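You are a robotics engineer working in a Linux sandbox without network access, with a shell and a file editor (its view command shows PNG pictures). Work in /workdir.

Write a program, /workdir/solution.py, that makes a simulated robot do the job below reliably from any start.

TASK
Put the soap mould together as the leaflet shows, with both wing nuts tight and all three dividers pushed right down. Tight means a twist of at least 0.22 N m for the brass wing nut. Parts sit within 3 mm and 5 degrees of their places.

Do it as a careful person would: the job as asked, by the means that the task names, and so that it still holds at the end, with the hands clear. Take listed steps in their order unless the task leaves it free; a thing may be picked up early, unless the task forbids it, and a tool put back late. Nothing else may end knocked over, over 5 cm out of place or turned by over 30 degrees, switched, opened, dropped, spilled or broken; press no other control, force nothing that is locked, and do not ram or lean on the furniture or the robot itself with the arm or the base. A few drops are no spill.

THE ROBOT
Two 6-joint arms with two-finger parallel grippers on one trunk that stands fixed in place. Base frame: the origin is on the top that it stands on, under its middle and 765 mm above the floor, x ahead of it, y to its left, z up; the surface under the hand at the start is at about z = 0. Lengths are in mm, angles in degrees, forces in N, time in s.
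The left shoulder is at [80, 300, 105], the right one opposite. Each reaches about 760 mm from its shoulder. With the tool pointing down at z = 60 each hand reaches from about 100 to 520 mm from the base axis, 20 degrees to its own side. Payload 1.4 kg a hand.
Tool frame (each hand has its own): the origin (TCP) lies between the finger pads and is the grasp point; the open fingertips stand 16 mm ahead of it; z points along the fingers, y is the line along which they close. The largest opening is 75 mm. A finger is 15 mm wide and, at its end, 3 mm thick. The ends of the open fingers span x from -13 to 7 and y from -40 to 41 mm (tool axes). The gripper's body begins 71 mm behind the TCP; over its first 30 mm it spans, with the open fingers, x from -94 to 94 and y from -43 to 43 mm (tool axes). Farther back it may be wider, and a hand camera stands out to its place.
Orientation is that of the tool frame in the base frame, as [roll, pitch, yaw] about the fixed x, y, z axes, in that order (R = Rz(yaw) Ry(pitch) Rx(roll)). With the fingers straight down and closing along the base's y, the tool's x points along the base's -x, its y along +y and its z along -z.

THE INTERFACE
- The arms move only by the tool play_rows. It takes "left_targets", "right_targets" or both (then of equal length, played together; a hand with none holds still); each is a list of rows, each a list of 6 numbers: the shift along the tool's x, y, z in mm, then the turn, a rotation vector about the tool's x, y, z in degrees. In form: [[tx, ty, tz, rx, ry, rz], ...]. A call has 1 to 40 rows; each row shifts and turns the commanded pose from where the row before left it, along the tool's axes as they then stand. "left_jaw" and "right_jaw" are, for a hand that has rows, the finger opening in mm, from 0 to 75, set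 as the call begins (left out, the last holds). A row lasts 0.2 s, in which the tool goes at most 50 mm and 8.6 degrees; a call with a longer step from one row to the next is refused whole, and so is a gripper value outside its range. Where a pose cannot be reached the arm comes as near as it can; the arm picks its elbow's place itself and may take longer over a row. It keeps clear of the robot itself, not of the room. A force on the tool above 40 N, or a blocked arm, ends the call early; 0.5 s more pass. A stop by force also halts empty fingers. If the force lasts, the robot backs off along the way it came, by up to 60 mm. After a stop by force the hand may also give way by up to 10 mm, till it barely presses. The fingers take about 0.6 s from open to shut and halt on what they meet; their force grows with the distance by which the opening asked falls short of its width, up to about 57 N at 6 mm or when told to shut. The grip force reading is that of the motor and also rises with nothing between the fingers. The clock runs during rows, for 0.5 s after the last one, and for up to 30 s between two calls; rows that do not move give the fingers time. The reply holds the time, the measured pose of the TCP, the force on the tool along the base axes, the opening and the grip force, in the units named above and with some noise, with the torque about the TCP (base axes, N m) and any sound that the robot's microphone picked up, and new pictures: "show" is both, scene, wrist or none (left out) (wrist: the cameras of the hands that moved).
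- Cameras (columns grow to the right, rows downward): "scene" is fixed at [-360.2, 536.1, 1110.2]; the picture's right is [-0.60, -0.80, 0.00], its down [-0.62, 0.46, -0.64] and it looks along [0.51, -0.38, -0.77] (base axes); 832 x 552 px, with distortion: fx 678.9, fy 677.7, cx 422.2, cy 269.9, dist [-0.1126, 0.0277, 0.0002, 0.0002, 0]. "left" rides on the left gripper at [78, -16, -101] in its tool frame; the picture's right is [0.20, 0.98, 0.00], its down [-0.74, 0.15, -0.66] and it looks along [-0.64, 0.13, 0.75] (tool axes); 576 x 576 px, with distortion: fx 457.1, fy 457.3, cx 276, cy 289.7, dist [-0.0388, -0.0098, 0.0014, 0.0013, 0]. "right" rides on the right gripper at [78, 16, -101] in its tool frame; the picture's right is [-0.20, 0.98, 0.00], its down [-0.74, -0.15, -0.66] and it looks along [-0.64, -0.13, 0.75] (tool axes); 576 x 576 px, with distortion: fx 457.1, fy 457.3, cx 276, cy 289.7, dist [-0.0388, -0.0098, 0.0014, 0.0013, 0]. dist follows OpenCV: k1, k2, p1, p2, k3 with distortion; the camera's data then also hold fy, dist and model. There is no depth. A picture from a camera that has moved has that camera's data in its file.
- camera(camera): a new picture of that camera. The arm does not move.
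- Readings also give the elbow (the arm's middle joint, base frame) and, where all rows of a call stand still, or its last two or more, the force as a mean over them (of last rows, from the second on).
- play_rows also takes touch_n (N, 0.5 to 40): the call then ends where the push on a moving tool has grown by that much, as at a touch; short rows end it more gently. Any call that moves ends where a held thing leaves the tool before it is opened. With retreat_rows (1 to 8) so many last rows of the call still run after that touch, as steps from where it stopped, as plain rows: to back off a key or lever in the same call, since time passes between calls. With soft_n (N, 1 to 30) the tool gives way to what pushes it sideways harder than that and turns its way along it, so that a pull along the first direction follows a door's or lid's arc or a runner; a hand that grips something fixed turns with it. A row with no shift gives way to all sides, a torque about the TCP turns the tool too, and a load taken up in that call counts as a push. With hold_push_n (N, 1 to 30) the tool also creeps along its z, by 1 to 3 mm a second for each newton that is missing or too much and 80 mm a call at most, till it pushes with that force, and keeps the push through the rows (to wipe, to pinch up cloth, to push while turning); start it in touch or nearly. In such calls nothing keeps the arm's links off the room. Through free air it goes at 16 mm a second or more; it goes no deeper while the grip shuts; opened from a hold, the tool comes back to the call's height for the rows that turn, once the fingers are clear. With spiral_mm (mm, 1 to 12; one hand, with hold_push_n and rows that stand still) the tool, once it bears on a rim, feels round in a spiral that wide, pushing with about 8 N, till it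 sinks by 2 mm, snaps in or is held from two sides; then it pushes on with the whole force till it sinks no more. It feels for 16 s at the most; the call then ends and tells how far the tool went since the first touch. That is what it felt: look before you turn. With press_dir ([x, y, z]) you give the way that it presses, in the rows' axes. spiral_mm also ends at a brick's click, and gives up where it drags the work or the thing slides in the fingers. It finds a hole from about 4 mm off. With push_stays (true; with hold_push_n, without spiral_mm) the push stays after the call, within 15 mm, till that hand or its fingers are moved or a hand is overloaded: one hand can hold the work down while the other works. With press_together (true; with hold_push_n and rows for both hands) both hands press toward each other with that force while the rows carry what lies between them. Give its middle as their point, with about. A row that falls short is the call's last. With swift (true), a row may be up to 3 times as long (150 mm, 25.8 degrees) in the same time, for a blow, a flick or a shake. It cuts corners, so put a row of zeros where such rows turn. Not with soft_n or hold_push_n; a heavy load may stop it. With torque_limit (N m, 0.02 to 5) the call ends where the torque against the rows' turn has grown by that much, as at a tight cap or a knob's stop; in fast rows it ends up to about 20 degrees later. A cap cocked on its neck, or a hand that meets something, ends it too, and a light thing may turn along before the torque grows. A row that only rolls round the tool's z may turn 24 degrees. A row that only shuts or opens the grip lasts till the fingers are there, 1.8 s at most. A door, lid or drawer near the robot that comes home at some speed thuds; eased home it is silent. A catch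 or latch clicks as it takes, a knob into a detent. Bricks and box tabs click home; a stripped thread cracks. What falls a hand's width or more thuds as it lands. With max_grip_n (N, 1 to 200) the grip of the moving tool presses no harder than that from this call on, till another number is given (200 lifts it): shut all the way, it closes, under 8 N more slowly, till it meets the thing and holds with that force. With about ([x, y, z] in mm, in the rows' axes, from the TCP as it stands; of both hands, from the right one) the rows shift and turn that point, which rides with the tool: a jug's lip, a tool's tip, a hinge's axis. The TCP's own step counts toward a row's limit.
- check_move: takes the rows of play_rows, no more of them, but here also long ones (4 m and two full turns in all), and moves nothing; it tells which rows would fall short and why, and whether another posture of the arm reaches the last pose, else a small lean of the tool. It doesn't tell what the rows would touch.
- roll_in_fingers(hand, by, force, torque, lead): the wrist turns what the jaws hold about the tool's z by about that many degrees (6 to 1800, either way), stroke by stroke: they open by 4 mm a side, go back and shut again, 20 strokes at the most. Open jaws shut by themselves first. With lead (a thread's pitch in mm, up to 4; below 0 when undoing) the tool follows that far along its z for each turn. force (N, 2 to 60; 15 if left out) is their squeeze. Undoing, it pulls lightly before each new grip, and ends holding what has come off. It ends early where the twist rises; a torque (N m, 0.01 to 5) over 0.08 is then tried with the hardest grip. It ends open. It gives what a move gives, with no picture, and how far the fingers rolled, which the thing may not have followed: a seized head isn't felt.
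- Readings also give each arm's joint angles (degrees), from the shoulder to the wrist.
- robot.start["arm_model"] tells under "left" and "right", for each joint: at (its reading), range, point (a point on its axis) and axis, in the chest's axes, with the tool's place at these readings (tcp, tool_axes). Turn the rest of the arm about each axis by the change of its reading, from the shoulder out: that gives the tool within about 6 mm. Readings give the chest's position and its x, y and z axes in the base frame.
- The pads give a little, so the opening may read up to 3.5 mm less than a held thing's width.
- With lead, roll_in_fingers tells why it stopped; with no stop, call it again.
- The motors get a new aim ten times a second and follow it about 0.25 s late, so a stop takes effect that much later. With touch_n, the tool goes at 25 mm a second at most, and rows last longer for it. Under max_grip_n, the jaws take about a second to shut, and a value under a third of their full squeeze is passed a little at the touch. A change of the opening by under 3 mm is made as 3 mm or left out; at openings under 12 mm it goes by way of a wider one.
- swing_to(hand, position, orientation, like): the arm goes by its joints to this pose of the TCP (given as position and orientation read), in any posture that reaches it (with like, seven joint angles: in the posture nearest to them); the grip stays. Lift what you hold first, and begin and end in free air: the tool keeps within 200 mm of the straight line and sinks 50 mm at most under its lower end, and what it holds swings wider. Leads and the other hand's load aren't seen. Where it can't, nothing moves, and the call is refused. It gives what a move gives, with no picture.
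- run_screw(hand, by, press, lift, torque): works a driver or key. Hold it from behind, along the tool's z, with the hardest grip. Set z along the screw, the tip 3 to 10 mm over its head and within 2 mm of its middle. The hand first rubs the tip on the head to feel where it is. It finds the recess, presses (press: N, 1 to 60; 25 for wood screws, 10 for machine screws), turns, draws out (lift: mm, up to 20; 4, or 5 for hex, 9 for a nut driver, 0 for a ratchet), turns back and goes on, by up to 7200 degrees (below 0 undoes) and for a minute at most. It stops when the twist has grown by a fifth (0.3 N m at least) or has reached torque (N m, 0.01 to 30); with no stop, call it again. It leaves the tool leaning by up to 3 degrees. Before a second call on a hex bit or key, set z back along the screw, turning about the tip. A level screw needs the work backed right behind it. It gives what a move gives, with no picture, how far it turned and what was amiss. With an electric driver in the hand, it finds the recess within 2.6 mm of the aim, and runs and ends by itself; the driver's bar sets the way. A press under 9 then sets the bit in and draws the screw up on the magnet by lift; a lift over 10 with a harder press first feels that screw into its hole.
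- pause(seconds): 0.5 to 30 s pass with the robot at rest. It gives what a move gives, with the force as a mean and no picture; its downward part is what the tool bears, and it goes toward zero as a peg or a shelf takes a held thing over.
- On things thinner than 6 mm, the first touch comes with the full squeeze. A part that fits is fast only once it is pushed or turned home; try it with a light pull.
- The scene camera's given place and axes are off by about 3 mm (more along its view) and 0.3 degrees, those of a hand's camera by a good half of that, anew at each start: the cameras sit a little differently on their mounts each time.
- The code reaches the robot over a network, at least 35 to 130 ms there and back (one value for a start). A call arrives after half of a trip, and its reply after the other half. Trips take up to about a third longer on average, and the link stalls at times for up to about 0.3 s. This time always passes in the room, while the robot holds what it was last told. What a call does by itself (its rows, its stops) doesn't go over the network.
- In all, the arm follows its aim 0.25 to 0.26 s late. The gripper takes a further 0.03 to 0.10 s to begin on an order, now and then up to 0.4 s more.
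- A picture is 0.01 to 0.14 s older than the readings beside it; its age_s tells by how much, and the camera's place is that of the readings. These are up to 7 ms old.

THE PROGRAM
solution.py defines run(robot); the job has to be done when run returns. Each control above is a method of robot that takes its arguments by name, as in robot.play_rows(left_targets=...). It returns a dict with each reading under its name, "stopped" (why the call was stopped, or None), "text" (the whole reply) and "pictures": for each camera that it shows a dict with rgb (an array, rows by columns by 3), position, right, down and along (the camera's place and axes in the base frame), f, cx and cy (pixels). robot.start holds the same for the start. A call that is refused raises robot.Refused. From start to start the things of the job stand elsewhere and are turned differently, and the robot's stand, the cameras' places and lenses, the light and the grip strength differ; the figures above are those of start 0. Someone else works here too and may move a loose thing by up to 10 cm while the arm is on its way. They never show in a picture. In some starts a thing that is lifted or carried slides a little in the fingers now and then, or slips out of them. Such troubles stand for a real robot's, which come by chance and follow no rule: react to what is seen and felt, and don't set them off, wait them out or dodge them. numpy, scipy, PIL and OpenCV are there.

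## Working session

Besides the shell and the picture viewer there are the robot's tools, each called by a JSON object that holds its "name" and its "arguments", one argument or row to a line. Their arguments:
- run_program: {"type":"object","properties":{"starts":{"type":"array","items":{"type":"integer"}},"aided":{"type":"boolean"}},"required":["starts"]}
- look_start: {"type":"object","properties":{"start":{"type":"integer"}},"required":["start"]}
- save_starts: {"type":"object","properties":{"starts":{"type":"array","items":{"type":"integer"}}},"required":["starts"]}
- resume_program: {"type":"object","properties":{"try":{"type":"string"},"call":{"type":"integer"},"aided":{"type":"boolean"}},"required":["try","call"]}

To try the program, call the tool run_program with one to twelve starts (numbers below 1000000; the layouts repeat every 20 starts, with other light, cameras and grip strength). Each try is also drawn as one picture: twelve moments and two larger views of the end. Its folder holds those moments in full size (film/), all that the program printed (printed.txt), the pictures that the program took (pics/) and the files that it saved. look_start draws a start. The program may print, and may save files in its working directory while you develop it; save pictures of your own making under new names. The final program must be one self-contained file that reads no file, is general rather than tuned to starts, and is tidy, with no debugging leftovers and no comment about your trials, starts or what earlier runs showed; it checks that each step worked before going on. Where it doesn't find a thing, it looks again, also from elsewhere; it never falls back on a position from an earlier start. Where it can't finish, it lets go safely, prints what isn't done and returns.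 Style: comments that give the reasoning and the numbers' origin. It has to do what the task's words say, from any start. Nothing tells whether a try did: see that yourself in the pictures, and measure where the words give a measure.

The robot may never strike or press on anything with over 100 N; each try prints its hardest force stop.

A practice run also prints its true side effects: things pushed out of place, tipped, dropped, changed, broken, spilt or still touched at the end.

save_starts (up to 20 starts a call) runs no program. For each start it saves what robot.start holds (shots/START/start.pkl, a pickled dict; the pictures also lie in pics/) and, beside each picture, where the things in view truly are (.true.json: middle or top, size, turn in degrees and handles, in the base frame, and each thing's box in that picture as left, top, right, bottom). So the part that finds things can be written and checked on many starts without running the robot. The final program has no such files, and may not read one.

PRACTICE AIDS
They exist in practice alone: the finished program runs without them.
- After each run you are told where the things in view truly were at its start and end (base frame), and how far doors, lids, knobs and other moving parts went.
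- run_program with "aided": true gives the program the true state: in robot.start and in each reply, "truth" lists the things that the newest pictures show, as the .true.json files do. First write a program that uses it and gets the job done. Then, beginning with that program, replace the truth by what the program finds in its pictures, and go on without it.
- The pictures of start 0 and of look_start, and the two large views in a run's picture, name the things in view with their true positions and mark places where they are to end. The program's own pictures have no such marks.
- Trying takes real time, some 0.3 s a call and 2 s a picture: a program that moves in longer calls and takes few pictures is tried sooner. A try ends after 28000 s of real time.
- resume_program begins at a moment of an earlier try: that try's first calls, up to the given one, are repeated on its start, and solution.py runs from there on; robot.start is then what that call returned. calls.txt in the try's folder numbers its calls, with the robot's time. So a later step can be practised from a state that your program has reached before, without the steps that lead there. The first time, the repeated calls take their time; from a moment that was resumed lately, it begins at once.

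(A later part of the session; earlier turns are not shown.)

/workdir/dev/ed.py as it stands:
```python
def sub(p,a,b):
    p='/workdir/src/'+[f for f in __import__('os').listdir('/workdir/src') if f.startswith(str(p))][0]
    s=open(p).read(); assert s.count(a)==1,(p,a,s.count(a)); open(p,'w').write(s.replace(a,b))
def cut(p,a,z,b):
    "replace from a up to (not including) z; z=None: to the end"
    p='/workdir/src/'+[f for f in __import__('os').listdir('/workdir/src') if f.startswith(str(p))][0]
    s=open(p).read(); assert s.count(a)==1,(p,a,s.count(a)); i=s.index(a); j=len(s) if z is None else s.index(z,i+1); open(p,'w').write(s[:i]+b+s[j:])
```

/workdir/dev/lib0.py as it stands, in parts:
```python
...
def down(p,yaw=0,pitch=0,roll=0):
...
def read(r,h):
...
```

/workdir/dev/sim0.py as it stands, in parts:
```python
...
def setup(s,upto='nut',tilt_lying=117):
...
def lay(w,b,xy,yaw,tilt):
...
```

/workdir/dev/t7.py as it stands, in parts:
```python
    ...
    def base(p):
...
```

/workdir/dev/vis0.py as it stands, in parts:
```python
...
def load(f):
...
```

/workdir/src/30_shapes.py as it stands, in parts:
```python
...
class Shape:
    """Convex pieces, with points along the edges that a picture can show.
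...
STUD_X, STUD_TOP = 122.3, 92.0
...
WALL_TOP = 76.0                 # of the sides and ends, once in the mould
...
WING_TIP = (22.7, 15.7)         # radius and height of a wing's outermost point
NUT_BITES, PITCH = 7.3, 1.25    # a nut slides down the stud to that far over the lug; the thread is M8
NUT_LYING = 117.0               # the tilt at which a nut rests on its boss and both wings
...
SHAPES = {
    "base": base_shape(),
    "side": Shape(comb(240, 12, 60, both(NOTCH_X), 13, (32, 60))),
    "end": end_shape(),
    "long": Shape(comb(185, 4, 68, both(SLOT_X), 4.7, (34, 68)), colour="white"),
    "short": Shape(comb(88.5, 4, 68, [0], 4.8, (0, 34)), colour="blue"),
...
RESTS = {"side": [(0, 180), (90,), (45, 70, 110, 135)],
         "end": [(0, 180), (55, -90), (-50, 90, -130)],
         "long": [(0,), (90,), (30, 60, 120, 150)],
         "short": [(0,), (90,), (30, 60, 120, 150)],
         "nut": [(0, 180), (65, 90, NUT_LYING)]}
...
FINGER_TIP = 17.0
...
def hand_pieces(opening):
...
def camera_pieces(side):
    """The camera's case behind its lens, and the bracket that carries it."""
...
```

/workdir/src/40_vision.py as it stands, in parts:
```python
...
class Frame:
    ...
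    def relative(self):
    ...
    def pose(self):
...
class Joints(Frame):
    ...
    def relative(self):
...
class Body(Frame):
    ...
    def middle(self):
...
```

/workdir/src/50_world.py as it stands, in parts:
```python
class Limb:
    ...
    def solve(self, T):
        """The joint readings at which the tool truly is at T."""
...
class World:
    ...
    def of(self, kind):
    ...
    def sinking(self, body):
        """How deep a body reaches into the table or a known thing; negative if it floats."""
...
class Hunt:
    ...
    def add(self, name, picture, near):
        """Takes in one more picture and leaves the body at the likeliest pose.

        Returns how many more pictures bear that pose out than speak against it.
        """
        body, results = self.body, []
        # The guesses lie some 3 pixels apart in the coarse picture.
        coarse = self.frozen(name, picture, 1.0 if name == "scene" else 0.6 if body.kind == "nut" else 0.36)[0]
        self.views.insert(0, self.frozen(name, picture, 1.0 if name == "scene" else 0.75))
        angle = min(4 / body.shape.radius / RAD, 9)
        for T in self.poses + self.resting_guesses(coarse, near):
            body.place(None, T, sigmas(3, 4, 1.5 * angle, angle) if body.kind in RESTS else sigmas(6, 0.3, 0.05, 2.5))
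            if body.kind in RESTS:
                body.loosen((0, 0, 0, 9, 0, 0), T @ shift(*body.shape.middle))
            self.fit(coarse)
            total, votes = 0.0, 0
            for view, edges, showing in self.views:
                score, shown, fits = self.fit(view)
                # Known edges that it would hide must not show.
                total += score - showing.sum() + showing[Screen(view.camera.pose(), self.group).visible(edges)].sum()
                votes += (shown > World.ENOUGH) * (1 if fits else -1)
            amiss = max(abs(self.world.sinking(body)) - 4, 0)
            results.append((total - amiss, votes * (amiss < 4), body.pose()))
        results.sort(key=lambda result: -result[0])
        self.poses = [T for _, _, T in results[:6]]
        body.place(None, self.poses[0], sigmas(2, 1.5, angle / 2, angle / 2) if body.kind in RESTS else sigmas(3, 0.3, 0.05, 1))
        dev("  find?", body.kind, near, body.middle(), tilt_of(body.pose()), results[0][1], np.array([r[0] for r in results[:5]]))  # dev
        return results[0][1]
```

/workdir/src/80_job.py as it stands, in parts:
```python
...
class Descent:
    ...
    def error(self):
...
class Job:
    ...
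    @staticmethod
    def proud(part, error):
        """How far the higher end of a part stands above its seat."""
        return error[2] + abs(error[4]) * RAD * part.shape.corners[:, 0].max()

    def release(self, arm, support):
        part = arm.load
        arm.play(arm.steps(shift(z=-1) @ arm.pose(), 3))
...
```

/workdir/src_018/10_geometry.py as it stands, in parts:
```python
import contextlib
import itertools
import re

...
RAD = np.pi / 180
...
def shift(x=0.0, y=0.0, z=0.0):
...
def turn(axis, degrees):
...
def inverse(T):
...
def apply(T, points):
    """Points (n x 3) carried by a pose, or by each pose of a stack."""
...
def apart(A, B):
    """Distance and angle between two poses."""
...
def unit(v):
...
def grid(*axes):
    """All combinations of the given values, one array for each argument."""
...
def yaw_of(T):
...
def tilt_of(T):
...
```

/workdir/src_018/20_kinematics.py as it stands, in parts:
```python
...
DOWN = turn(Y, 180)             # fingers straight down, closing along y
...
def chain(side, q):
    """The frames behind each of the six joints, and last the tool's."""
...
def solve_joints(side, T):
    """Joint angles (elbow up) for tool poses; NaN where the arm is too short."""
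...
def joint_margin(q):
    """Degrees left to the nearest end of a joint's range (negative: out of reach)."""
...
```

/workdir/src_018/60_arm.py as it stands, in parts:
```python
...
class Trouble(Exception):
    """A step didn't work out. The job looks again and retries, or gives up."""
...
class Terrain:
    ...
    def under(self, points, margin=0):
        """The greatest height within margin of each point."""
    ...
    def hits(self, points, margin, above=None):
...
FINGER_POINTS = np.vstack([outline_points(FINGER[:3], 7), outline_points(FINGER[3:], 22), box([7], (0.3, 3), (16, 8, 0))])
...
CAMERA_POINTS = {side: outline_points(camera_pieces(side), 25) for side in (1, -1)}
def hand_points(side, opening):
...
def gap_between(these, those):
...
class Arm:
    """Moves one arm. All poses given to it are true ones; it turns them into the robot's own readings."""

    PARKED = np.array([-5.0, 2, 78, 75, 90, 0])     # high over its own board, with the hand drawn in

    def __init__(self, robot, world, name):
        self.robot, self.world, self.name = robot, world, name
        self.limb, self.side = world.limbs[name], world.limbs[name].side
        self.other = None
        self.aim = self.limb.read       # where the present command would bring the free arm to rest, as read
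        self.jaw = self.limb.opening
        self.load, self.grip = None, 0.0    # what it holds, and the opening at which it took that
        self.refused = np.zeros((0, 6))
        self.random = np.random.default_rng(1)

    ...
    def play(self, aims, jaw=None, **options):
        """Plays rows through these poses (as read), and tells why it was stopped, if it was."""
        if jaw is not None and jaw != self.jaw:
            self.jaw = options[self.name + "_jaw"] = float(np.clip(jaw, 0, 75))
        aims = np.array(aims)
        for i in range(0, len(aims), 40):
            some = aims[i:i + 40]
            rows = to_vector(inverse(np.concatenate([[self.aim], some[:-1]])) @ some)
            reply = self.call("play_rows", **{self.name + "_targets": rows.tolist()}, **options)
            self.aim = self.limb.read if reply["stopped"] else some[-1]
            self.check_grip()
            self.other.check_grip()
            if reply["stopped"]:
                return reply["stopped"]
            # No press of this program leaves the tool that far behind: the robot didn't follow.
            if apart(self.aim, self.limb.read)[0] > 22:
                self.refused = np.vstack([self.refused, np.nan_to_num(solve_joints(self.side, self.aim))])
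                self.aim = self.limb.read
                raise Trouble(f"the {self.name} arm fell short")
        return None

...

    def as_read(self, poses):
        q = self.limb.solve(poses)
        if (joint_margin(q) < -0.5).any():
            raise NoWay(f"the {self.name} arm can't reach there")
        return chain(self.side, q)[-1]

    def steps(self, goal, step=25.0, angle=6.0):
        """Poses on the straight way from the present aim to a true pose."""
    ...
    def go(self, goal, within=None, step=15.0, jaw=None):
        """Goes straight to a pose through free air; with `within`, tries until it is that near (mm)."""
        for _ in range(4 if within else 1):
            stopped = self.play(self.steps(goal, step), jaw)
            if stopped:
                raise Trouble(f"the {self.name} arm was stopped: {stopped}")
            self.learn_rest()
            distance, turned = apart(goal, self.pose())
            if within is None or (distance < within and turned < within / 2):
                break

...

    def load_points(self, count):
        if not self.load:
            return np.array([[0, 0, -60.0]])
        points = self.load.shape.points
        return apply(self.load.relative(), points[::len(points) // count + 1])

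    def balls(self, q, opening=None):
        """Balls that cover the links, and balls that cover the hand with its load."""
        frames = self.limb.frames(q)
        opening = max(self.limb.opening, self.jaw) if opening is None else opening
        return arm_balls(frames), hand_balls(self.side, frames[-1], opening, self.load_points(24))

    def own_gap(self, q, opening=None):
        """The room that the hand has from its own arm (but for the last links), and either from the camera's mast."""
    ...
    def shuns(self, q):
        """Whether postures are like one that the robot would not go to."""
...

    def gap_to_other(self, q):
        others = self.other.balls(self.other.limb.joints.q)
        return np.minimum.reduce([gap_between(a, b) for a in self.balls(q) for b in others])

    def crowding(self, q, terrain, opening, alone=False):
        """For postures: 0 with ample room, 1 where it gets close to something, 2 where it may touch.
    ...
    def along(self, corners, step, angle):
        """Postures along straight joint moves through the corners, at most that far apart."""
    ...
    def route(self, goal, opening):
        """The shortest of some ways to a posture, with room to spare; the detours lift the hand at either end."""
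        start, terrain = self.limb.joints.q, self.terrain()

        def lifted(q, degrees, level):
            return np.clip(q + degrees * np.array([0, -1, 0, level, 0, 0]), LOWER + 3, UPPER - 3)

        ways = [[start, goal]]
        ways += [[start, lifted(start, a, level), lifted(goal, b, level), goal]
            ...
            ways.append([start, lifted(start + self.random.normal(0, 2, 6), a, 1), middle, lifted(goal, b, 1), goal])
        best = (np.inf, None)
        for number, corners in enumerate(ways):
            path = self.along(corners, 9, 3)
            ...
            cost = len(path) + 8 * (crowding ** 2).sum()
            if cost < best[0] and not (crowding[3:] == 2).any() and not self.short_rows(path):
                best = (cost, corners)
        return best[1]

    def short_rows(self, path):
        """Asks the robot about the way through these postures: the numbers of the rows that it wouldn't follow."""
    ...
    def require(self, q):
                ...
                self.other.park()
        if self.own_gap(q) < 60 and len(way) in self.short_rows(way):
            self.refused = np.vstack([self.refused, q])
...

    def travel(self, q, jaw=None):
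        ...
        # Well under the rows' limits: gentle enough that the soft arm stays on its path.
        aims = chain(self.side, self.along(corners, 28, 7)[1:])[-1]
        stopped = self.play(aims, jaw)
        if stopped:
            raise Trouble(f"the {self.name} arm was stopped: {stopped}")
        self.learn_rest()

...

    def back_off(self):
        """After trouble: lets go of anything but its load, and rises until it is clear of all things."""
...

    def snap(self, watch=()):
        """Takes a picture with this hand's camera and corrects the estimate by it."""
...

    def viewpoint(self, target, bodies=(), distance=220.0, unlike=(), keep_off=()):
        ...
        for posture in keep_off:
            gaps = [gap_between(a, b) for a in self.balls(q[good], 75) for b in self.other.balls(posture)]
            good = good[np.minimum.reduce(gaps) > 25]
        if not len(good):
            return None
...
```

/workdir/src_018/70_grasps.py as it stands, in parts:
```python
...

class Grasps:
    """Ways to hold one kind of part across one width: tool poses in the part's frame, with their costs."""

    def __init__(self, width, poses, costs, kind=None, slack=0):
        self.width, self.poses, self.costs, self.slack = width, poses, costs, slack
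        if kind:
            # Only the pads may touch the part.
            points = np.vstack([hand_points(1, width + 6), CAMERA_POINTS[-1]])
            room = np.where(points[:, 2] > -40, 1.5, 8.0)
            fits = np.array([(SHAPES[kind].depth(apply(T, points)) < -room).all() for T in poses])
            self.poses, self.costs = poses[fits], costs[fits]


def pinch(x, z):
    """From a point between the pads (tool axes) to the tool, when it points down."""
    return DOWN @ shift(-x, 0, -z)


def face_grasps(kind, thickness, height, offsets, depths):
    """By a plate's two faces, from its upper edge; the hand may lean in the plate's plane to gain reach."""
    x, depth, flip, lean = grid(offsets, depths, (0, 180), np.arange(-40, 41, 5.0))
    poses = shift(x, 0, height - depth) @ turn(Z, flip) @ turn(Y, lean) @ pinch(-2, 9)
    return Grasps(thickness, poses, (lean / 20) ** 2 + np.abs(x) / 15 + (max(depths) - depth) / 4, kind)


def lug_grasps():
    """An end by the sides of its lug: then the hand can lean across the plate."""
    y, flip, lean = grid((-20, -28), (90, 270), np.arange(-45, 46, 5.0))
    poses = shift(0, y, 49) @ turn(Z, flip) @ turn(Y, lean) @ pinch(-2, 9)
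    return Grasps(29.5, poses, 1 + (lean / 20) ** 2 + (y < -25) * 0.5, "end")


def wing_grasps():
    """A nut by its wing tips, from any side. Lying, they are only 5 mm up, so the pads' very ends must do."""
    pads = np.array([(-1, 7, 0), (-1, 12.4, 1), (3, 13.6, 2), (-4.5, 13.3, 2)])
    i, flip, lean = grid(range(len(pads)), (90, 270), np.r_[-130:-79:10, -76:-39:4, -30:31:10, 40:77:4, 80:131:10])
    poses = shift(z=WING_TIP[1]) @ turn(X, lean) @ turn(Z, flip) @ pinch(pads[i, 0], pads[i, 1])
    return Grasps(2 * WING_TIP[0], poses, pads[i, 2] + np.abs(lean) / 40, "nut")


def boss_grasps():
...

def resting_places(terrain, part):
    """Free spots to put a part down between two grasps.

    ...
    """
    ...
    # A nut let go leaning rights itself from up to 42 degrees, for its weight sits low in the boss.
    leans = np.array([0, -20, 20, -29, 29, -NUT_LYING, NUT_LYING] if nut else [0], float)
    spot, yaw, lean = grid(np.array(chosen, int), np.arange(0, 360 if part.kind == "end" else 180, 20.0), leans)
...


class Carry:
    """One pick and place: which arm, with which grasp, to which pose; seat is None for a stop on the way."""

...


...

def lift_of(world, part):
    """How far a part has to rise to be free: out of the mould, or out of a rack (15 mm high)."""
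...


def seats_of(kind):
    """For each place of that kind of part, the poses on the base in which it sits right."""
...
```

View /workdir/v/a.png

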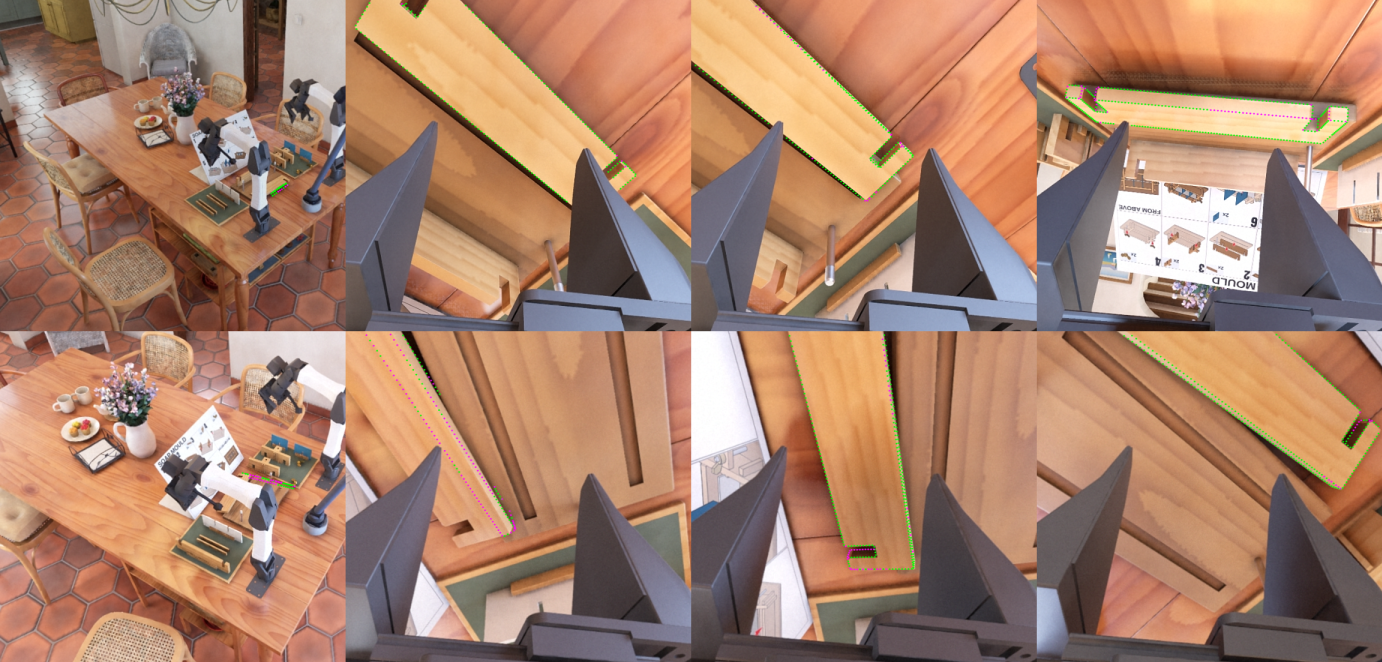

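```bash
cd /workdir && python3 - <<'E'
exec(open('dev/ed.py').read())
sub(50,'''        self.poses = [T for _, _, T in results[:6]]
''','''        # Turned over, a part differs only by its notches, which the next picture may show better.
        centre = shift(*body.shape.middle)
        self.poses = [T for _, _, T in results[:5]]
        self.poses += [self.poses[0] @ centre @ turn(axis, 180) @ inverse(centre) for axis in (X, Y) if body.kind in RESTS]
''')
cut(60,'            self.aim = self.limb.read if reply["stopped"] else some[-1]','    def as_read(self','''            # No press of this program leaves the tool 22 mm behind: then the robot didn't follow.
            short = not reply["stopped"] and (any("out of reach" in key for key in reply)
                                              or apart(some[-1], self.limb.read)[0] > 22)
            # A call that ends early leaves the command where the tool is.
            self.aim = self.limb.read if reply["stopped"] or short else some[-1]
            self.check_grip()
            self.other.check_grip()
            if short:
                self.refused = np.vstack([self.refused, np.nan_to_num(solve_joints(self.side, some[-1]))])
                raise Trouble(f"the {self.name} arm fell short")
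            if reply["stopped"]:
                return reply["stopped"]
        return None

    def move(self, aims, jaw=None, **options):
        """The same where no stop is to be expected."""
        stopped = self.play(aims, jaw, **options)
        if stopped:
            raise Trouble(f"the {self.name} arm was stopped: {stopped}")

    def check_grip(self):
        """The thinnest part holds the fingers 3 mm apart, so they close by more than half of that if it slips out."""
        part, opening = self.load, self.limb.opening
        if part and opening < self.grip - 1.8:
            if opening > 1.5:
                self.grip, part.known = opening, False
                raise Trouble(f"the {part.kind} twisted in the fingers")
            part.place(None, part.pose(), np.zeros(6))
            part.known, self.load = False, None
            raise Trouble(f"the {part.kind} slipped from the fingers")

''')
sub(60,'''            stopped = self.play(self.steps(goal, step), jaw)
            if stopped:
                raise Trouble(f"the {self.name} arm was stopped: {stopped}")
''','''            self.move(self.steps(goal, step), jaw)
''')
sub(60,'''        aims = chain(self.side, self.along(corners, 28, 7)[1:])[-1]
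        stopped = self.play(aims, jaw)
        if stopped:
            raise Trouble(f"the {self.name} arm was stopped: {stopped}")
''','''        self.move(chain(self.side, self.along(corners, 28, 7)[1:])[-1], jaw)
''')
sub(60,'''    def gap_to_other(self, q):
        others = self.other.balls(self.other.limb.joints.q)
        return np.minimum.reduce([gap_between(a, b) for a in self.balls(q) for b in others])
''','''    def gap_to_other(self, q, posture=None, opening=None):
        """The room between this arm and the other one, as that stands or in a given posture."""
        others = self.other.balls(self.other.limb.joints.q if posture is None else posture)
        return np.minimum.reduce([gap_between(a, b) for a in self.balls(q, opening) for b in others])
''')
sub(60,'''            gaps = [gap_between(a, b) for a in self.balls(q[good], 75) for b in self.other.balls(posture)]
            good = good[np.minimum.reduce(gaps) > 25]
''','''            good = good[self.gap_to_other(q[good], posture, 75) > 25]
''')
sub(60,'''            if cost < best[0] and not (crowding[3:] == 2).any() and not self.short_rows(path):
                best = (cost, corners)
''','''            if cost < best[0] and not (crowding[3:] == 2).any():
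                short = self.short_rows(path)
                if not short:
                    best = (cost, corners)
                refusals += min(len(path), 40) in short
                if refusals > 3:
                    break
''')
sub(60,'''        best = (np.inf, None)
        for number, corners''','''        best, refusals = (np.inf, None), 0
        for number, corners''')
sub(60,"self.own_gap(q) < 60 and","self.own_gap(q) < 25 and")
cut(60,'    def back_off(self):','    def snap(self','''    def rise_clear(self):
        """Rises until the hand and its load are clear of all things."""
        terrain, points = self.terrain(), np.vstack([hand_points(self.side, self.limb.opening), self.load_points(250)])
        with contextlib.suppress(NoWay):
            for _ in range(5):
                if terrain.hits(apply(self.pose(), points), 8):
                    self.go(shift(z=20) @ self.pose(), step=7)

''')

cut(70,'class Grasps:','def resting_places','''class Grasps:
    """Ways to hold one kind of part across one width: tool poses in the part's frame, with their costs.

    slack widens the check on the width. With `spare`, they leave the part's upper edge free for the other hand.
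    """

    def __init__(self, width, poses, costs, kind=None, slack=0, spare=False):
        self.width, self.poses, self.costs, self.slack, self.spare = width, poses, costs, slack, spare
        if kind:
            # Only the pads may touch the part.
            points = np.vstack([hand_points(1, width + 6), CAMERA_POINTS[-1]])
            room = np.where(points[:, 2] > -40, 1.5, 8.0)
            fits = np.array([(SHAPES[kind].depth(apply(T, points)) < -room).all() for T in poses])
            self.poses, self.costs = poses[fits], costs[fits]


def pinch(x, z):
    """From a point between the pads (tool axes) to the tool, when it points down."""
    return DOWN @ shift(-x, 0, -z)


def face_grasps(kind, thickness, height, offsets, depths):
    """By a plate's two faces, from its upper edge; the hand may lean in the plate's plane to gain reach."""
    x, depth, flip, lean = grid(offsets, depths, (0, 180), np.arange(-40, 41, 5.0))
    poses = shift(x, 0, height - depth) @ turn(Z, flip) @ turn(Y, lean) @ pinch(-2, 9)
    return Grasps(thickness, poses, (lean / 20) ** 2 + np.abs(x) / 15 + (max(depths) - depth) / 4, kind)


def spare_grasps(kind, thickness, height, offsets):
    """By a plate's two faces, from its lower edge or from an end."""
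    reach = SHAPES[kind].corners[:, 0].max() - 14
    spots = np.array([(x, 14, 180) for x in offsets] + [(s * reach, 0.4 * height, 90 * s) for s in (-1, 1)])
    i, flip, lean = grid(range(len(spots)), (0, 180), np.arange(-40, 41, 20.0))
    x, z, way = spots[i].T
    poses = shift(x, 0, z) @ turn(Y, way) @ turn(Z, flip) @ turn(Y, lean) @ pinch(-2, 9)
    return Grasps(thickness, poses, 1 + (lean / 30) ** 2 + np.abs(x) / 15, kind, spare=True)


def edge_grasps(kind, thickness, height, offsets, depths):
    """A plate that has fallen flat, by its upper and lower edge; depths are those of the fingertips."""
    x, depth, face, flip, lean = grid(offsets, depths, (-90, 90), (0, 180), np.arange(-30, 31, 15.0))
    hands = turn(Z, flip) @ turn(Y, lean) @ pinch(0, FINGER_TIP)
    tips = apply(hands, FINGER_POINTS)[..., 2].min(1)
    poses = shift(x, 0, height / 2) @ turn(X, face) @ shift(z=thickness / 2 - depth - tips) @ hands
    return Grasps(height, poses, 2 + (lean / 20) ** 2 + np.abs(x) / 25 + (max(depths) - depth) / 2, kind)


def lug_grasps():
    """An end by the sides of its lug: then the hand can lean across the plate."""
    y, flip, lean = grid((-20, -28), (90, 270), np.r_[-120:-59:15, -45:46:5, 60:121:15])
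    poses = shift(0, y, 49) @ turn(Z, flip) @ turn(Y, lean) @ pinch(-2, 9)
    return Grasps(29.5, poses, 1 + np.minimum((lean / 20) ** 2, 5) + (y < -25) * 0.5, "end")


def wing_grasps():
    """A nut by its wing tips, from any side. Lying, they are only 5 mm up, so the pads' very ends must do."""
    pads = np.array([(-1, 7, 0), (-1, 12.4, 1), (3, 13.6, 2), (-4.5, 13.3, 2)])
    i, flip, lean = grid(range(len(pads)), (90, 270), np.r_[-130:-79:10, -76:-39:4, -30:31:10, 40:77:4, 80:131:10])
    poses = shift(z=WING_TIP[1]) @ turn(X, lean) @ turn(Z, flip) @ pinch(pads[i, 0], pads[i, 1])
    return Grasps(2 * WING_TIP[0], poses, pads[i, 2] + np.abs(lean) / 40, "nut")


def boss_grasps():
    """A lying nut by the faces of its boss, with one finger between the wings; only to shift it."""
    tilt, flip, lean = grid((-NUT_LYING, -90, 90, NUT_LYING), (0, 180), np.arange(-30, 31, 10.0))
    level = shift(z=6.5) @ turn(X, tilt)
    return Grasps(16.0, level @ turn(Z, flip) @ turn(Y, lean) @ pinch(-2, 12),
                  4 + (lean / 20) ** 2 + (np.abs(tilt) > 90), slack=4)


GRASPS = {
    "side": [face_grasps("side", 12, 60, (0, -20, 20), [14]), spare_grasps("side", 12, 60, (0, -40, 40)),
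             edge_grasps("side", 12, 60, np.arange(-75, 76, 25), (9.5, 6))],
    "end": [face_grasps("end", 12, 56, (-28, 28, -36, 36), [12]), lug_grasps(), spare_grasps("end", 12, 56, (-28, 28)),
            edge_grasps("end", 12, 56, (-28, 28, -35, 35), (12, 9, 6))],
    "long": [face_grasps("long", 4, 68, (0, -12, 12), [12]), spare_grasps("long", 4, 68, (0, -40, 40)),
             edge_grasps("long", 4, 68, (0, -16, 16, -48, 48), [3.2])],
    "short": [face_grasps("short", 4, 68, (-17, 17, -23, 23), (2, 6, 10)), spare_grasps("short", 4, 68, (-20, 20)),
              edge_grasps("short", 4, 68, (0, -14, 14, -26, 26), [3.2])],
    "nut": [wing_grasps(), boss_grasps()],
}
LIFT = 40.0                             # the open fingers then clear the part's top by 15 mm
# How high above its seat a part can first meet something, and how much higher it is brought in.
ENTRY = {"side": 4.0, "end": 56.0, "long": 56.0, "short": 68.0, "nut": STUD_TOP - WALL_TOP - NUT_BITES}
HOVER = 12.0
# The heights at which it has to find a way in: groove, half-lap and stud, ribs, between the sides, half-lap.
GATES = {"side": [4.0], "end": [28.0], "long": [55.0], "short": [56.0, 34.0], "nut": [ENTRY["nut"]]}
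TAKE_GAP, LEAVE_GAP = 18.0, 9.0         # by how much the fingers are wider than the part


def awkwardness(arm, terrain, places, grasps, gap, moves):
    """For each place of a part and each grasp: a cost, infinite where the hand can't be there.

    moves are further poses of the part for each place, which the arm must reach too.
    """
    costs = np.full((len(places), len(grasps.poses)), np.inf)
    opening = min(grasps.width + gap, 75)
    hand = hand_points(arm.side, opening)
    # The cheap tests come first: the lean, the surface that the part is on, the joints' ranges.
    rims = hand[ConvexHull(hand).vertices]
    up = places[:, None, None, 2] @ grasps.poses
    lowest = (up[..., 0, :3] @ rims.T).min(-1) + up[..., 0, 3]
    i, j = np.nonzero((up[..., 0, 2] < -np.cos(56 * RAD)) & (lowest > 0.3))
    margin = np.full(len(i), np.inf)
    for poses in moves + [places]:
        q = arm.limb.solve(poses[i] @ grasps.poses[j])
        margin = np.minimum(margin, joint_margin(q))
        # The estimate of the arm may yet change by a degree or two.
        i, j, q, margin = (a[(margin > 2.5) & ~arm.shuns(q)] for a in (i, j, q, margin))
    with arm.holding(None):
        for k in range(0, len(i), 1500):
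            some = slice(k, k + 1500)
            tools = places[i[some]] @ grasps.poses[j[some]]
            points = apply(tools.astype(np.float32), hand.astype(np.float32))
            gaps = np.minimum(arm.own_gap(q[some], opening), arm.gap_to_other(q[some], Arm.PARKED, opening) - 17)
            cost = (1.5 * terrain.hits(points, 4, 1.5) + 0.7 * terrain.hits(points, 8, 3) + (tilt_of(tools @ DOWN) / 35) ** 2
                    + (9 - margin[some]).clip(0) ** 2 / 12 + ((30 - gaps).clip(0) / 9) ** 2)
            costs[i[some], j[some]] = np.where(terrain.hits(points, 2, 0.3) | (gaps < 3), np.inf, cost)
    return costs


''')
sub(70,"leans = np.array([0, -20, 20, -29, 29, -NUT_LYING, NUT_LYING] if nut else [0], float)","leans = np.array([0, -20, 20, -29, 29, -90, 90] if nut else [0], float)")
cut(70,'class Carry:','def lift_of','''class Hold:
    """One arm with one grasp."""

    def __init__(self, arm, grasps, number):
        self.arm, self.width, self.slack, self.grasp = arm, grasps.width, grasps.slack, grasps.poses[number]
        self.opening = min(self.width + TAKE_GAP, 75)


class Carry:
    """One carry: to a seat, to a resting place, or to a pose in the air where the other hand (`heir`) takes over."""

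    def __init__(self, cost, hold=None, place=None, seat=None, heir=None):
        self.cost, self.hold, self.place, self.seat, self.heir = cost, hold, place, seat, heir


@functools.lru_cache(maxsize=None)
def hand_model(side, opening):
    """A hand's shape, its outline's points, and the room that each of them needs from the other hand."""
    points = hand_points(side, opening)
    return Shape(hand_pieces(opening) + camera_pieces(side), step=50), points, np.interp(points[:, 2], (-70, 0), (16, 7.5))


class Meeting:
    """A part is passed from hand to hand in the air. The hands come and go along their own fingers."""

    AWAY = 85.0     # from that far, either hand is clear of the other and of the part

    def __init__(self, part, giver, heir):
        self.part, self.holds = part, (giver, heir)

    def hands_fit(self):
        giver, heir = self.holds
        across = inverse(giver.grasp) @ heir.grasp
        models = hand_model(giver.arm.side, round(min(giver.width + LEAVE_GAP, 75))), hand_model(heir.arm.side, round(heir.opening))
        shut = hand_model(giver.arm.side, round(giver.width)), hand_model(heir.arm.side, round(heir.width))
        backs = shift(z=np.linspace(0, -self.AWAY, 6))
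        # A few points of the shut hands settle most cases.
        for pair, poses, stride in ((shut, across, 9), (shut, across, 1), (models, across @ backs, 1), (models, inverse(backs) @ across, 1)):
            for (shape, _, _), (_, points, room), T in zip(pair, pair[::-1], (poses, inverse(poses))):
                if (shape.depth(apply(T, points[::stride])) > -room[::stride]).any():
                    return False
        return True

    def place(self, terrain):
        """The pose of the part that leaves both arms most room, and its cost; infinite if there is none."""
        left, right = sorted(self.holds, key=lambda hold: -hold.arm.side)
        # Start from the pose in which the hands point at each other along y.
        y = unit(right.grasp[:3, 2] - left.grasp[:3, 2] + (left.grasp[:3, 3] - right.grasp[:3, 3]) / 200)
        x = unit(np.cross(y, np.eye(3)[np.argmin(np.abs(y))]))
        square = shift()
        square[:3, :3] = x, y, np.cross(x, y)
        ahead, up, yaw, pitch, roll = grid((210, 290), (170, 240), np.arange(-60, 61, 20), np.arange(0, 360, 20), np.arange(-40, 41, 20))
        places = shift(ahead, 0, up) @ turn(Z, yaw) @ turn(X, roll) @ turn(Y, pitch) @ square @ shift(*-self.part.shape.middle)
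        postures = [hold.arm.limb.solve(places[:, None] @ hold.grasp @ shift(z=[0, -self.AWAY])) for hold in self.holds]
        margin = np.min([joint_margin(q) - 180 * hold.arm.shuns(q) for q, hold in zip(postures, self.holds)], (0, 2))
        best = np.argsort(-margin)[:min((margin > 6).sum(), 60)]
        if not len(best):
            return None, np.inf
        places, postures = places[best], [q[best] for q in postures]
        costs, balls = (25 - margin[best]).clip(0) ** 2 / 100 + places[:, 2, 3] / 1000, []
        for hold, q in zip(self.holds, postures):
            with hold.arm.holding(None):
                balls.append(hold.arm.balls(q[:, 0], hold.opening))
                costs[hold.arm.crowding(q[:, 1], terrain, hold.opening, alone=True) > 0] = np.inf
            with hold.arm.holding(apply(inverse(hold.grasp), self.part.shape.points)):
                costs[hold.arm.crowding(q[:, 0], terrain, hold.opening, alone=True) > 0] = np.inf
        (links, hand), (other_links, other_hand) = balls
        for a, b in ((links, other_links), (links, other_hand), (hand, other_links)):
            costs[gap_between(a, b) < 22] = np.inf
        return places[np.argmin(costs)], costs.min()


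class Plan:
    """The cheapest ways to bring a part to one of the seats (poses on the base).

    Where no grasp does for both ends of the way, the part is put down in between, or passed to the other hand.
    """

    HOP = 12.0      # one more carry is worse than any but a very awkward grasp
    PASS = 18.0     # and passing it in the air is more delicate still

    def __init__(self, arms, world, part, seats):
        self.world, self.part, self.seats = world, part, seats
        self.options = [(arm, grasps) for arm in arms for grasps in GRASPS[part.kind]]
        self.terrain = arms[0].terrain(without=part)
        self.goals = world.base.pose() @ seats
        self.places, self.extra, self.ends_up = resting_places(self.terrain, part)
        self.onward = None

    def seating(self, arm, grasps):
        """Costs of putting the part on each seat with each grasp."""
        moves = [shift(z=max(ENTRY[self.part.kind] + HOVER, LIFT)) @ self.goals]
        return awkwardness(arm, self.terrain, self.goals, grasps, LEAVE_GAP, moves)

    def stopping(self, arm, grasps, over=0.0):
        return awkwardness(arm, self.terrain, shift(z=over) @ self.places, grasps, TAKE_GAP, [shift(z=LIFT) @ self.places])

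    def with_stops(self, seating, stopping):
        """Costs of leaving the part on each seat, and then at each resting place with all that must follow."""
        return np.vstack([seating, stopping + (self.onward[self.ends_up] + self.extra + self.HOP)[:, None]])

    def look_ahead(self):
        """Works out, for each resting place, what the rest of the way costs from there, with up to three more stops."""
        if self.onward is None:
            stops = [self.stopping(*option) for option in self.options]
            seatings = self.costs = [self.seating(*option) for option in self.options]
            for _ in range(3):
                self.onward = np.min([(stop + grasps.costs + cost.min(0)).min(1)
                                      for stop, cost, (_, grasps) in zip(stops, self.costs, self.options)], 0)
                self.costs = [self.with_stops(*pair) for pair in zip(seatings, stops)]

    def cheapest(self, options, totals):
        k = int(np.argmin([t.min() for t in totals]))
        i, number = np.unravel_index(np.argmin(totals[k]), totals[k].shape)
        place = np.concatenate([self.goals, self.places])[i]
        return Carry(totals[k].min(), Hold(*options[k], number), place, self.seats[i] if i < len(self.seats) else None)

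    def passing(self, options, takes, best):
        """A carry to the other hand that does better than `best`, given the costs of the first grasps; else `best`."""
        def ranked(options, costs):
            return sorted(((cost[n], Hold(*option, n)) for option, cost in zip(options, costs)
                           for n in np.flatnonzero(np.isfinite(cost))), key=lambda pair: pair[0])

        rests = [grasps.costs + cost.min(0) for (_, grasps), cost in zip(self.options, self.costs)]
        # From a spare grasp it can nearly always be passed back.
        least = {arm: min(rest.min() for (a, _), rest in zip(self.options, rests) if a is arm) for arm, _ in self.options}
        rests = [np.minimum(rest, grasps.costs + self.PASS + 2 + least[arm.other]) if grasps.spare else rest
                 for (arm, grasps), rest in zip(self.options, rests)]
        pairs = [(a + self.PASS + b, giver, heir) for (a, giver), (b, heir)
                 in itertools.product(ranked(options, takes), ranked(self.options, rests)) if giver.arm is not heir.arm]
        tries = 80
        for cost, giver, heir in sorted(pairs, key=lambda pair: pair[0]):
            if cost > best.cost - 0.5 or not tries:
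                break
            meeting = Meeting(self.part, giver, heir)
            if meeting.hands_fit():
                tries -= 1
                place, extra = meeting.place(self.terrain)
                if cost + extra < best.cost:
                    best = Carry(cost + extra, giver, place, heir=heir)
        return best

    def from_rest(self):
        """The next carry of the part from where it is; its cost is infinite if there is none."""
        here = shift(z=np.clip(self.world.sinking(self.part), 0, 3)) @ self.part.pose()[None]
        above = [shift(z=lift_of(self.world, self.part)) @ here]
        takes = [awkwardness(arm, self.terrain, here, g, TAKE_GAP, above)[0] + g.costs for arm, g in self.options]
        carry = self.cheapest(self.options, [take + self.seating(*o) for take, o in zip(takes, self.options)])
        if carry.cost > self.HOP and np.isfinite(np.concatenate(takes)).any():
            self.look_ahead()
            carry = self.cheapest(self.options, [take + cost for take, cost in zip(takes, self.costs)])
            carry = self.passing(self.options, takes, carry)
        return carry

    def from_hand(self, arm):
        """Where to bring the part, as it now sits in that hand."""
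        option = (arm, Grasps(arm.limb.opening + 1, inverse(self.part.relative())[None], np.zeros(1)))
        seating = self.seating(*option)
        if seating.min() <= self.HOP:
            return self.cheapest([option], [seating])
        self.look_ahead()
        # If the fingertips stand out below the part, it is let go from a little higher.
        stopping = np.minimum(self.stopping(*option, 1), self.stopping(*option, 5) + 3)
        return self.passing([option], [np.zeros(1)], self.cheapest([option], [self.with_stops(seating, stopping)]))


''')
open('src/70_grasps.py','a').write('''

def proud(part, error):
    """How far the higher end of a part stands above its seat, given its pose's error as a shift and a turn."""
    return error[2] + abs(error[4]) * RAD * part.shape.corners[:, 0].max()
''')
sub(10,'import itertools\n','import functools\nimport itertools\n')
cut(60,'    def load_points(self','    def balls(self','''    @contextlib.contextmanager
    def holding(self, points):
        """For planning: reckons with these points in the hand (tool axes), or with None as an empty hand."""
        self.imagined = self.NOTHING if points is None else points
        try:
            yield
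        finally:
            self.imagined = None

    def load_points(self, count):
        points = self.imagined
        if points is None:
            points = apply(self.load.relative(), self.load.shape.points) if self.load else self.NOTHING
        return points[::len(points) // count + 1]

''')
sub(60,'''with the hand drawn in
''','''with the hand drawn in
    NOTHING = np.array([[0, 0, -60.0]])             # a point between the fingers stands for no load
''')
sub(60,'''        self.refused = np.zeros((0, 6))
''','''        self.imagined = None
        self.refused = np.zeros((0, 6))     # postures that it turned out not to reach
''')
E
cat > dev/t22.py <<'E'
exec(open('/workdir/dev/sim0.py').read())
def follow(w,arms,part,seats):
    out='';arm=None
    for hop in range(6):
        t=time.time(); p=Plan(arms,w,part,seats); c=p.from_hand(arm) if arm else p.from_rest()
        if arm: arm.load=None; arm.limb.opening=arm.jaw=75; arm=None
        if not np.isfinite(c.cost): return out+'FAIL(%.0fs)'%(time.time()-t)
        h=c.hold; out+='%s%.0f/w%.0f'%(h.arm.name[0].upper(),c.cost,h.width)+('(%.0fs)'%(time.time()-t) if time.time()-t>8 else '')
        if c.seat is not None: return out+' ok'
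        if c.heir:
            arm=c.heir.arm; arm.load=part; arm.limb.opening=c.heir.width-1; arm.jaw=0; part.place(arm.limb.tool,inverse(c.heir.grasp),np.zeros(6)); out+=' => '
        else:
            T=c.place; out+=' [%.0f] '%tilt_of(T)
            if tilt_of(T)<45: T=shift(*T[:2,3],arms[0].terrain(part).under(T[:3,3]))@turn(Z,yaw_of(T))
            part.place(None,T,np.zeros(6))
    return out+'LOOP'
if __name__=='__main__':
  kind=sys.argv[1]
  for s in map(int,sys.argv[2:]):
    w,arms=setup(s,kind,90); B=w.base.pose(); part=w.of(kind)[0]
    if kind=='nut':
        for part,seats in zip(w.of(kind),seats_of(kind)):
            T=part.pose()
            for n,seats in enumerate(seats_of(kind)): part.place(None,T,np.zeros(6)); print(s,'nut',n,follow(w,arms,part,seats),flush=True)
        continue
    for y in (0,70,-70,135,-135):
        if kind!='side' and abs(y)<100: continue
        for tilt in {'end':(55,-90,180)}.get(kind,(90,-90)):
            lay(w,part,apply(B,np.array([[0,y+(36 if y==0 else 0),0.]]))[0,:2],yaw_of(B)+3,tilt)
            print(s,y,tilt,part.middle().round(),follow(w,arms,part,seats_of(kind)[-1]),flush=True)
E
timeout 550 python3 dev/t22.py side 1 3
```

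```text
1 0 90 [282.  54.  97.] L23/w60 => R0/w12 ok
1 0 -90 [282.  54.  97.] R23/w60 => L0/w12 ok
1 70 90 [248.  54.  26.] L23/w60 => R0/w12 ok
1 70 -90 [248.  54.  26.] L24/w60 => R0/w12 ok
1 -70 90 [388.  54.  26.] L24/w60 => R0/w12 ok
1 -70 -90 [388.  54.  26.] R24/w60 => L0/w12 ok
1 135 90 [183.  54.   6.] R22/w60 => L0/w12 ok
1 135 -90 [183.  54.   6.] R22/w60 => L0/w12 ok
1 -135 90 [453.  54.   6.] L28/w60 => R0/w12 ok
1 -135 -90 [453.  54.   6.] L27/w60 => R0/w12 ok
3 0 90 [230.  25.  97.] R23/w60 => L0/w12 ok
3 0 -90 [230.  25.  97.] R23/w60 => L0/w12 ok
3 70 90 [196.  25.  26.] R22/w60 => L0/w12 ok
3 70 -90 [196.  25.  26.] R22/w60 => L0/w12 ok
3 -70 90 [336.  25.  26.] L22/w60 => R0/w12 ok
3 -70 -90 [336.  25.  26.] L22/w60 => R0/w12 ok
3 135 90 [131.  25.   6.] R22/w60 => L0/w12 ok
3 135 -90 [131.  25.   6.] R23/w60 => L0/w12 ok
3 -135 90 [401.  25.   6.] L24/w60 => R0/w12 ok
3 -135 -90 [401.  25.   6.] R24/w60 => L0/w12 ok
```

```bash
cd /workdir && export OPENBLAS_NUM_THREADS=1; (timeout 550 python3 dev/t22.py nut 0 5 6 7 9 > /tmp/a.txt &  for k in end long short; do echo $k; timeout 170 python3 dev/t22.py $k 2; done > /tmp/b.txt; wait); cat /tmp/a.txt /tmp/b.txt
```

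```text
0 nut 0 R9/w45 ok
0 nut 1 R11/w45 ok
0 nut 0 L8/w45 ok
0 nut 1 L8/w45 ok
5 nut 0 R6/w45 ok
5 nut 1 R6/w45 ok
5 nut 0 R26/w45 [90] R6/w45 ok
5 nut 1 R26/w45 [90] R6/w45 ok
6 nut 0 L21/w45 [29] R0/w45 ok
6 nut 1 L21/w45 [29] L0/w45 ok
6 nut 0 R23/w16 [90] L6/w45 ok
6 nut 1 R23/w16 [90] R6/w45 ok
7 nut 0 R6/w45 ok
7 nut 1 R6/w45 ok
7 nut 0 R6/w45 ok
7 nut 1 R6/w45 ok
9 nut 0 L22/w45 [20] L0/w45 ok
9 nut 1 L22/w45 [20] L0/w45 ok
9 nut 0 L7/w45 ok
9 nut 1 L7/w45 ok
end
2 135 55 [173.  56.  10.] FAIL(0s)
2 135 -90 [173.  56.  24.] R27/w56 => L2/w12 ok
2 135 180 [173.  56.  28.] R24/w12 => L0/w30 ok
2 -135 55 [443.  56.  10.] FAIL(0s)
2 -135 -90 [443.  56.  24.] L48/w30 => R15/w12 [0] L1/w30 ok
2 -135 180 [443.  56.  28.] R25/w12 => L0/w30 ok
long
2 135 90 [173.  56.   2.] R25/w68 => L0/w4 ok
2 135 -90 [173.  56.   2.] R25/w68 => L0/w4 ok
2 -135 90 [443.  56.   2.] FAIL(0s)
2 -135 -90 [443.  56.   2.] FAIL(0s)
short
2 135 90 [173.  56.   2.] R25/w68 => L0/w4 ok
2 135 -90 [173.  56.   2.] R25/w68 => L0/w4 ok
2 -135 90 [443.  56.   2.] FAIL(0s)
2 -135 -90 [443.  56.   2.] FAIL(0s)
```

```bash
cd /workdir && for k in si en nu lo sh; do echo -n "$k: "; cat runs/018_start[24578]/log.txt | grep -o "\*$k:[0-9]*/[0-9.]*" | cut -d: -f2 | awk -F/ '$1>8{print $2}' | sort -n | awk '{a[NR]=$1}END{print NR,a[1],a[2],a[3],a[int(NR*.05)+1],a[int(NR*.1)+1],a[int(NR*.25)+1],a[int(NR*.5)+1]}'; done; sed -n '/ arc /,/tight/p' runs/018_start2/log.txt | grep -E "see|stroke|tight" | cut -c1-110 | head -30
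```

```text
si: 96 0.46 0.54 0.56 0.62 0.63 0.67 0.72
en: 111 0.56 0.58 0.59 0.61 0.64 0.69 0.72
nu: 166 0.11 0.13 0.21 0.36 0.45 0.60 0.65
lo: 27 0.51 0.51 0.54 0.51 0.54 0.59 0.65
sh: 17 0.62 0.66 0.70 0.62 0.66 0.74 0.80
291 284s     see right 0.6/0.20 ba:36/0.65 ri:79/0.60 si:31/0.83 si:27/0.66 en:24/0.73 en:43/0.75 *nu:67/0.74
295 292s   stroke 73.99 6.37 7.04 44.50 [3.2 2.0 4.0] 0.05
298 303s   stroke 180.13 6.37 6.42 44.50 [-0.7 -0.3 0.8] 0.10
300 308s     see right 0.3/0.19 ba:58/0.56 le:9/0.61 ri:13/0.89 si:35/0.67 si:37/0.71 en:19/0.60 en:48/0.68 *n
302 315s   stroke 180.23 5.22 5.87 44.50 [4.6 3.5 5.7] 0.07
305 326s   stroke 180.02 4.93 5.24 44.50 [3.4 1.7 4.3] 0.06
308 338s   stroke 179.89 4.13 4.62 44.50 [2.7 1.6 4.2] 0.08
310 342s     see right 0.2/0.07 ba:58/0.56 le:8/0.53 ri:12/0.87 si:35/0.68 si:36/0.70 en:18/0.61 en:48/0.70 *n
312 350s   stroke 180.07 3.73 4.15 44.50 [4.6 3.1 5.2] 0.06
315 361s   stroke 179.90 2.90 3.52 44.50 [1.4 1.0 1.3] 0.05
318 372s   stroke 179.88 2.54 2.90 44.50 [4.1 3.1 4.3] 0.06
320 376s     see right 0.1/0.03 ba:67/0.54 le:8/0.66 ri:12/0.87 si:34/0.64 si:36/0.70 en:18/0.53 en:48/0.67 *n
322 384s   stroke 180.20 1.59 2.19 44.50 [2.0 0.3 3.6] 0.01
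325 395s   stroke 179.84 1.18 1.56 44.50 [3.7 1.3 2.7] 0.03
328 407s   stroke 180.10 0.82 0.94 44.50 [2.3 1.1 4.4] 0.08
330 411s     see right 0.1/0.03 ba:67/0.57 ri:11/0.91 si:34/0.63 si:36/0.77 en:18/0.51 en:48/0.66 *nu:70/0.63
332 418s   stroke 180.16 -0.02 0.20 44.50 [3.0 0.9 4.2] 0.07
335 430s   stroke 175.18 -1.03 -0.41 44.50 [-3.4 -1.8 0.8] -0.02
336 431s   stroke 2.86 -0.99 -0.01 44.50 [-3.5 -5.5 -0.2] 0.26
339 438s   stroke 12.86 -0.38 -0.04 44.50 [-0.7 -3.0 0.2] 0.35
340 439s   stroke 1.62 -0.42 -0.01 44.50 [-0.1 -1.8 1.9] 0.33
341 440s   stroke 3.86 -0.51 -0.01 44.50 [-3.5 -4.8 0.1] 0.45
342 442s   stroke -0.91 -0.45 0.00 44.50 [4.4 3.1 5.1] 0.44
345 446s     see right 2.5/0.34 ba:51/0.61 ri:77/0.57 si:33/0.82 si:31/0.67 en:34/0.65 en:48/0.66 *nu:57/0.62
345 446s tight 0.35 (-79.46 0.26)
441 549s     see left 0.2/0.30 ba:15/0.51 le:138/0.75 si:16/0.63 si:22/0.53 en:62/0.65 lo:64/0.74 *nu:65/0.64
445 559s   stroke 38.56 6.62 6.88 44.50 [0.8 -1.7 3.9] 0.07
448 570s   stroke 180.23 6.04 6.25 44.50 [3.1 -2.5 2.7] 0.14
450 574s     see left 0.5/0.06 ba:14/0.48 le:120/0.74 si:10/0.71 si:15/0.65 en:62/0.72 lo:51/0.78 *nu:72/0.66
452 582s   stroke 179.79 5.46 5.77 44.50 [2.6 -1.3 0.9] 0.08
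```

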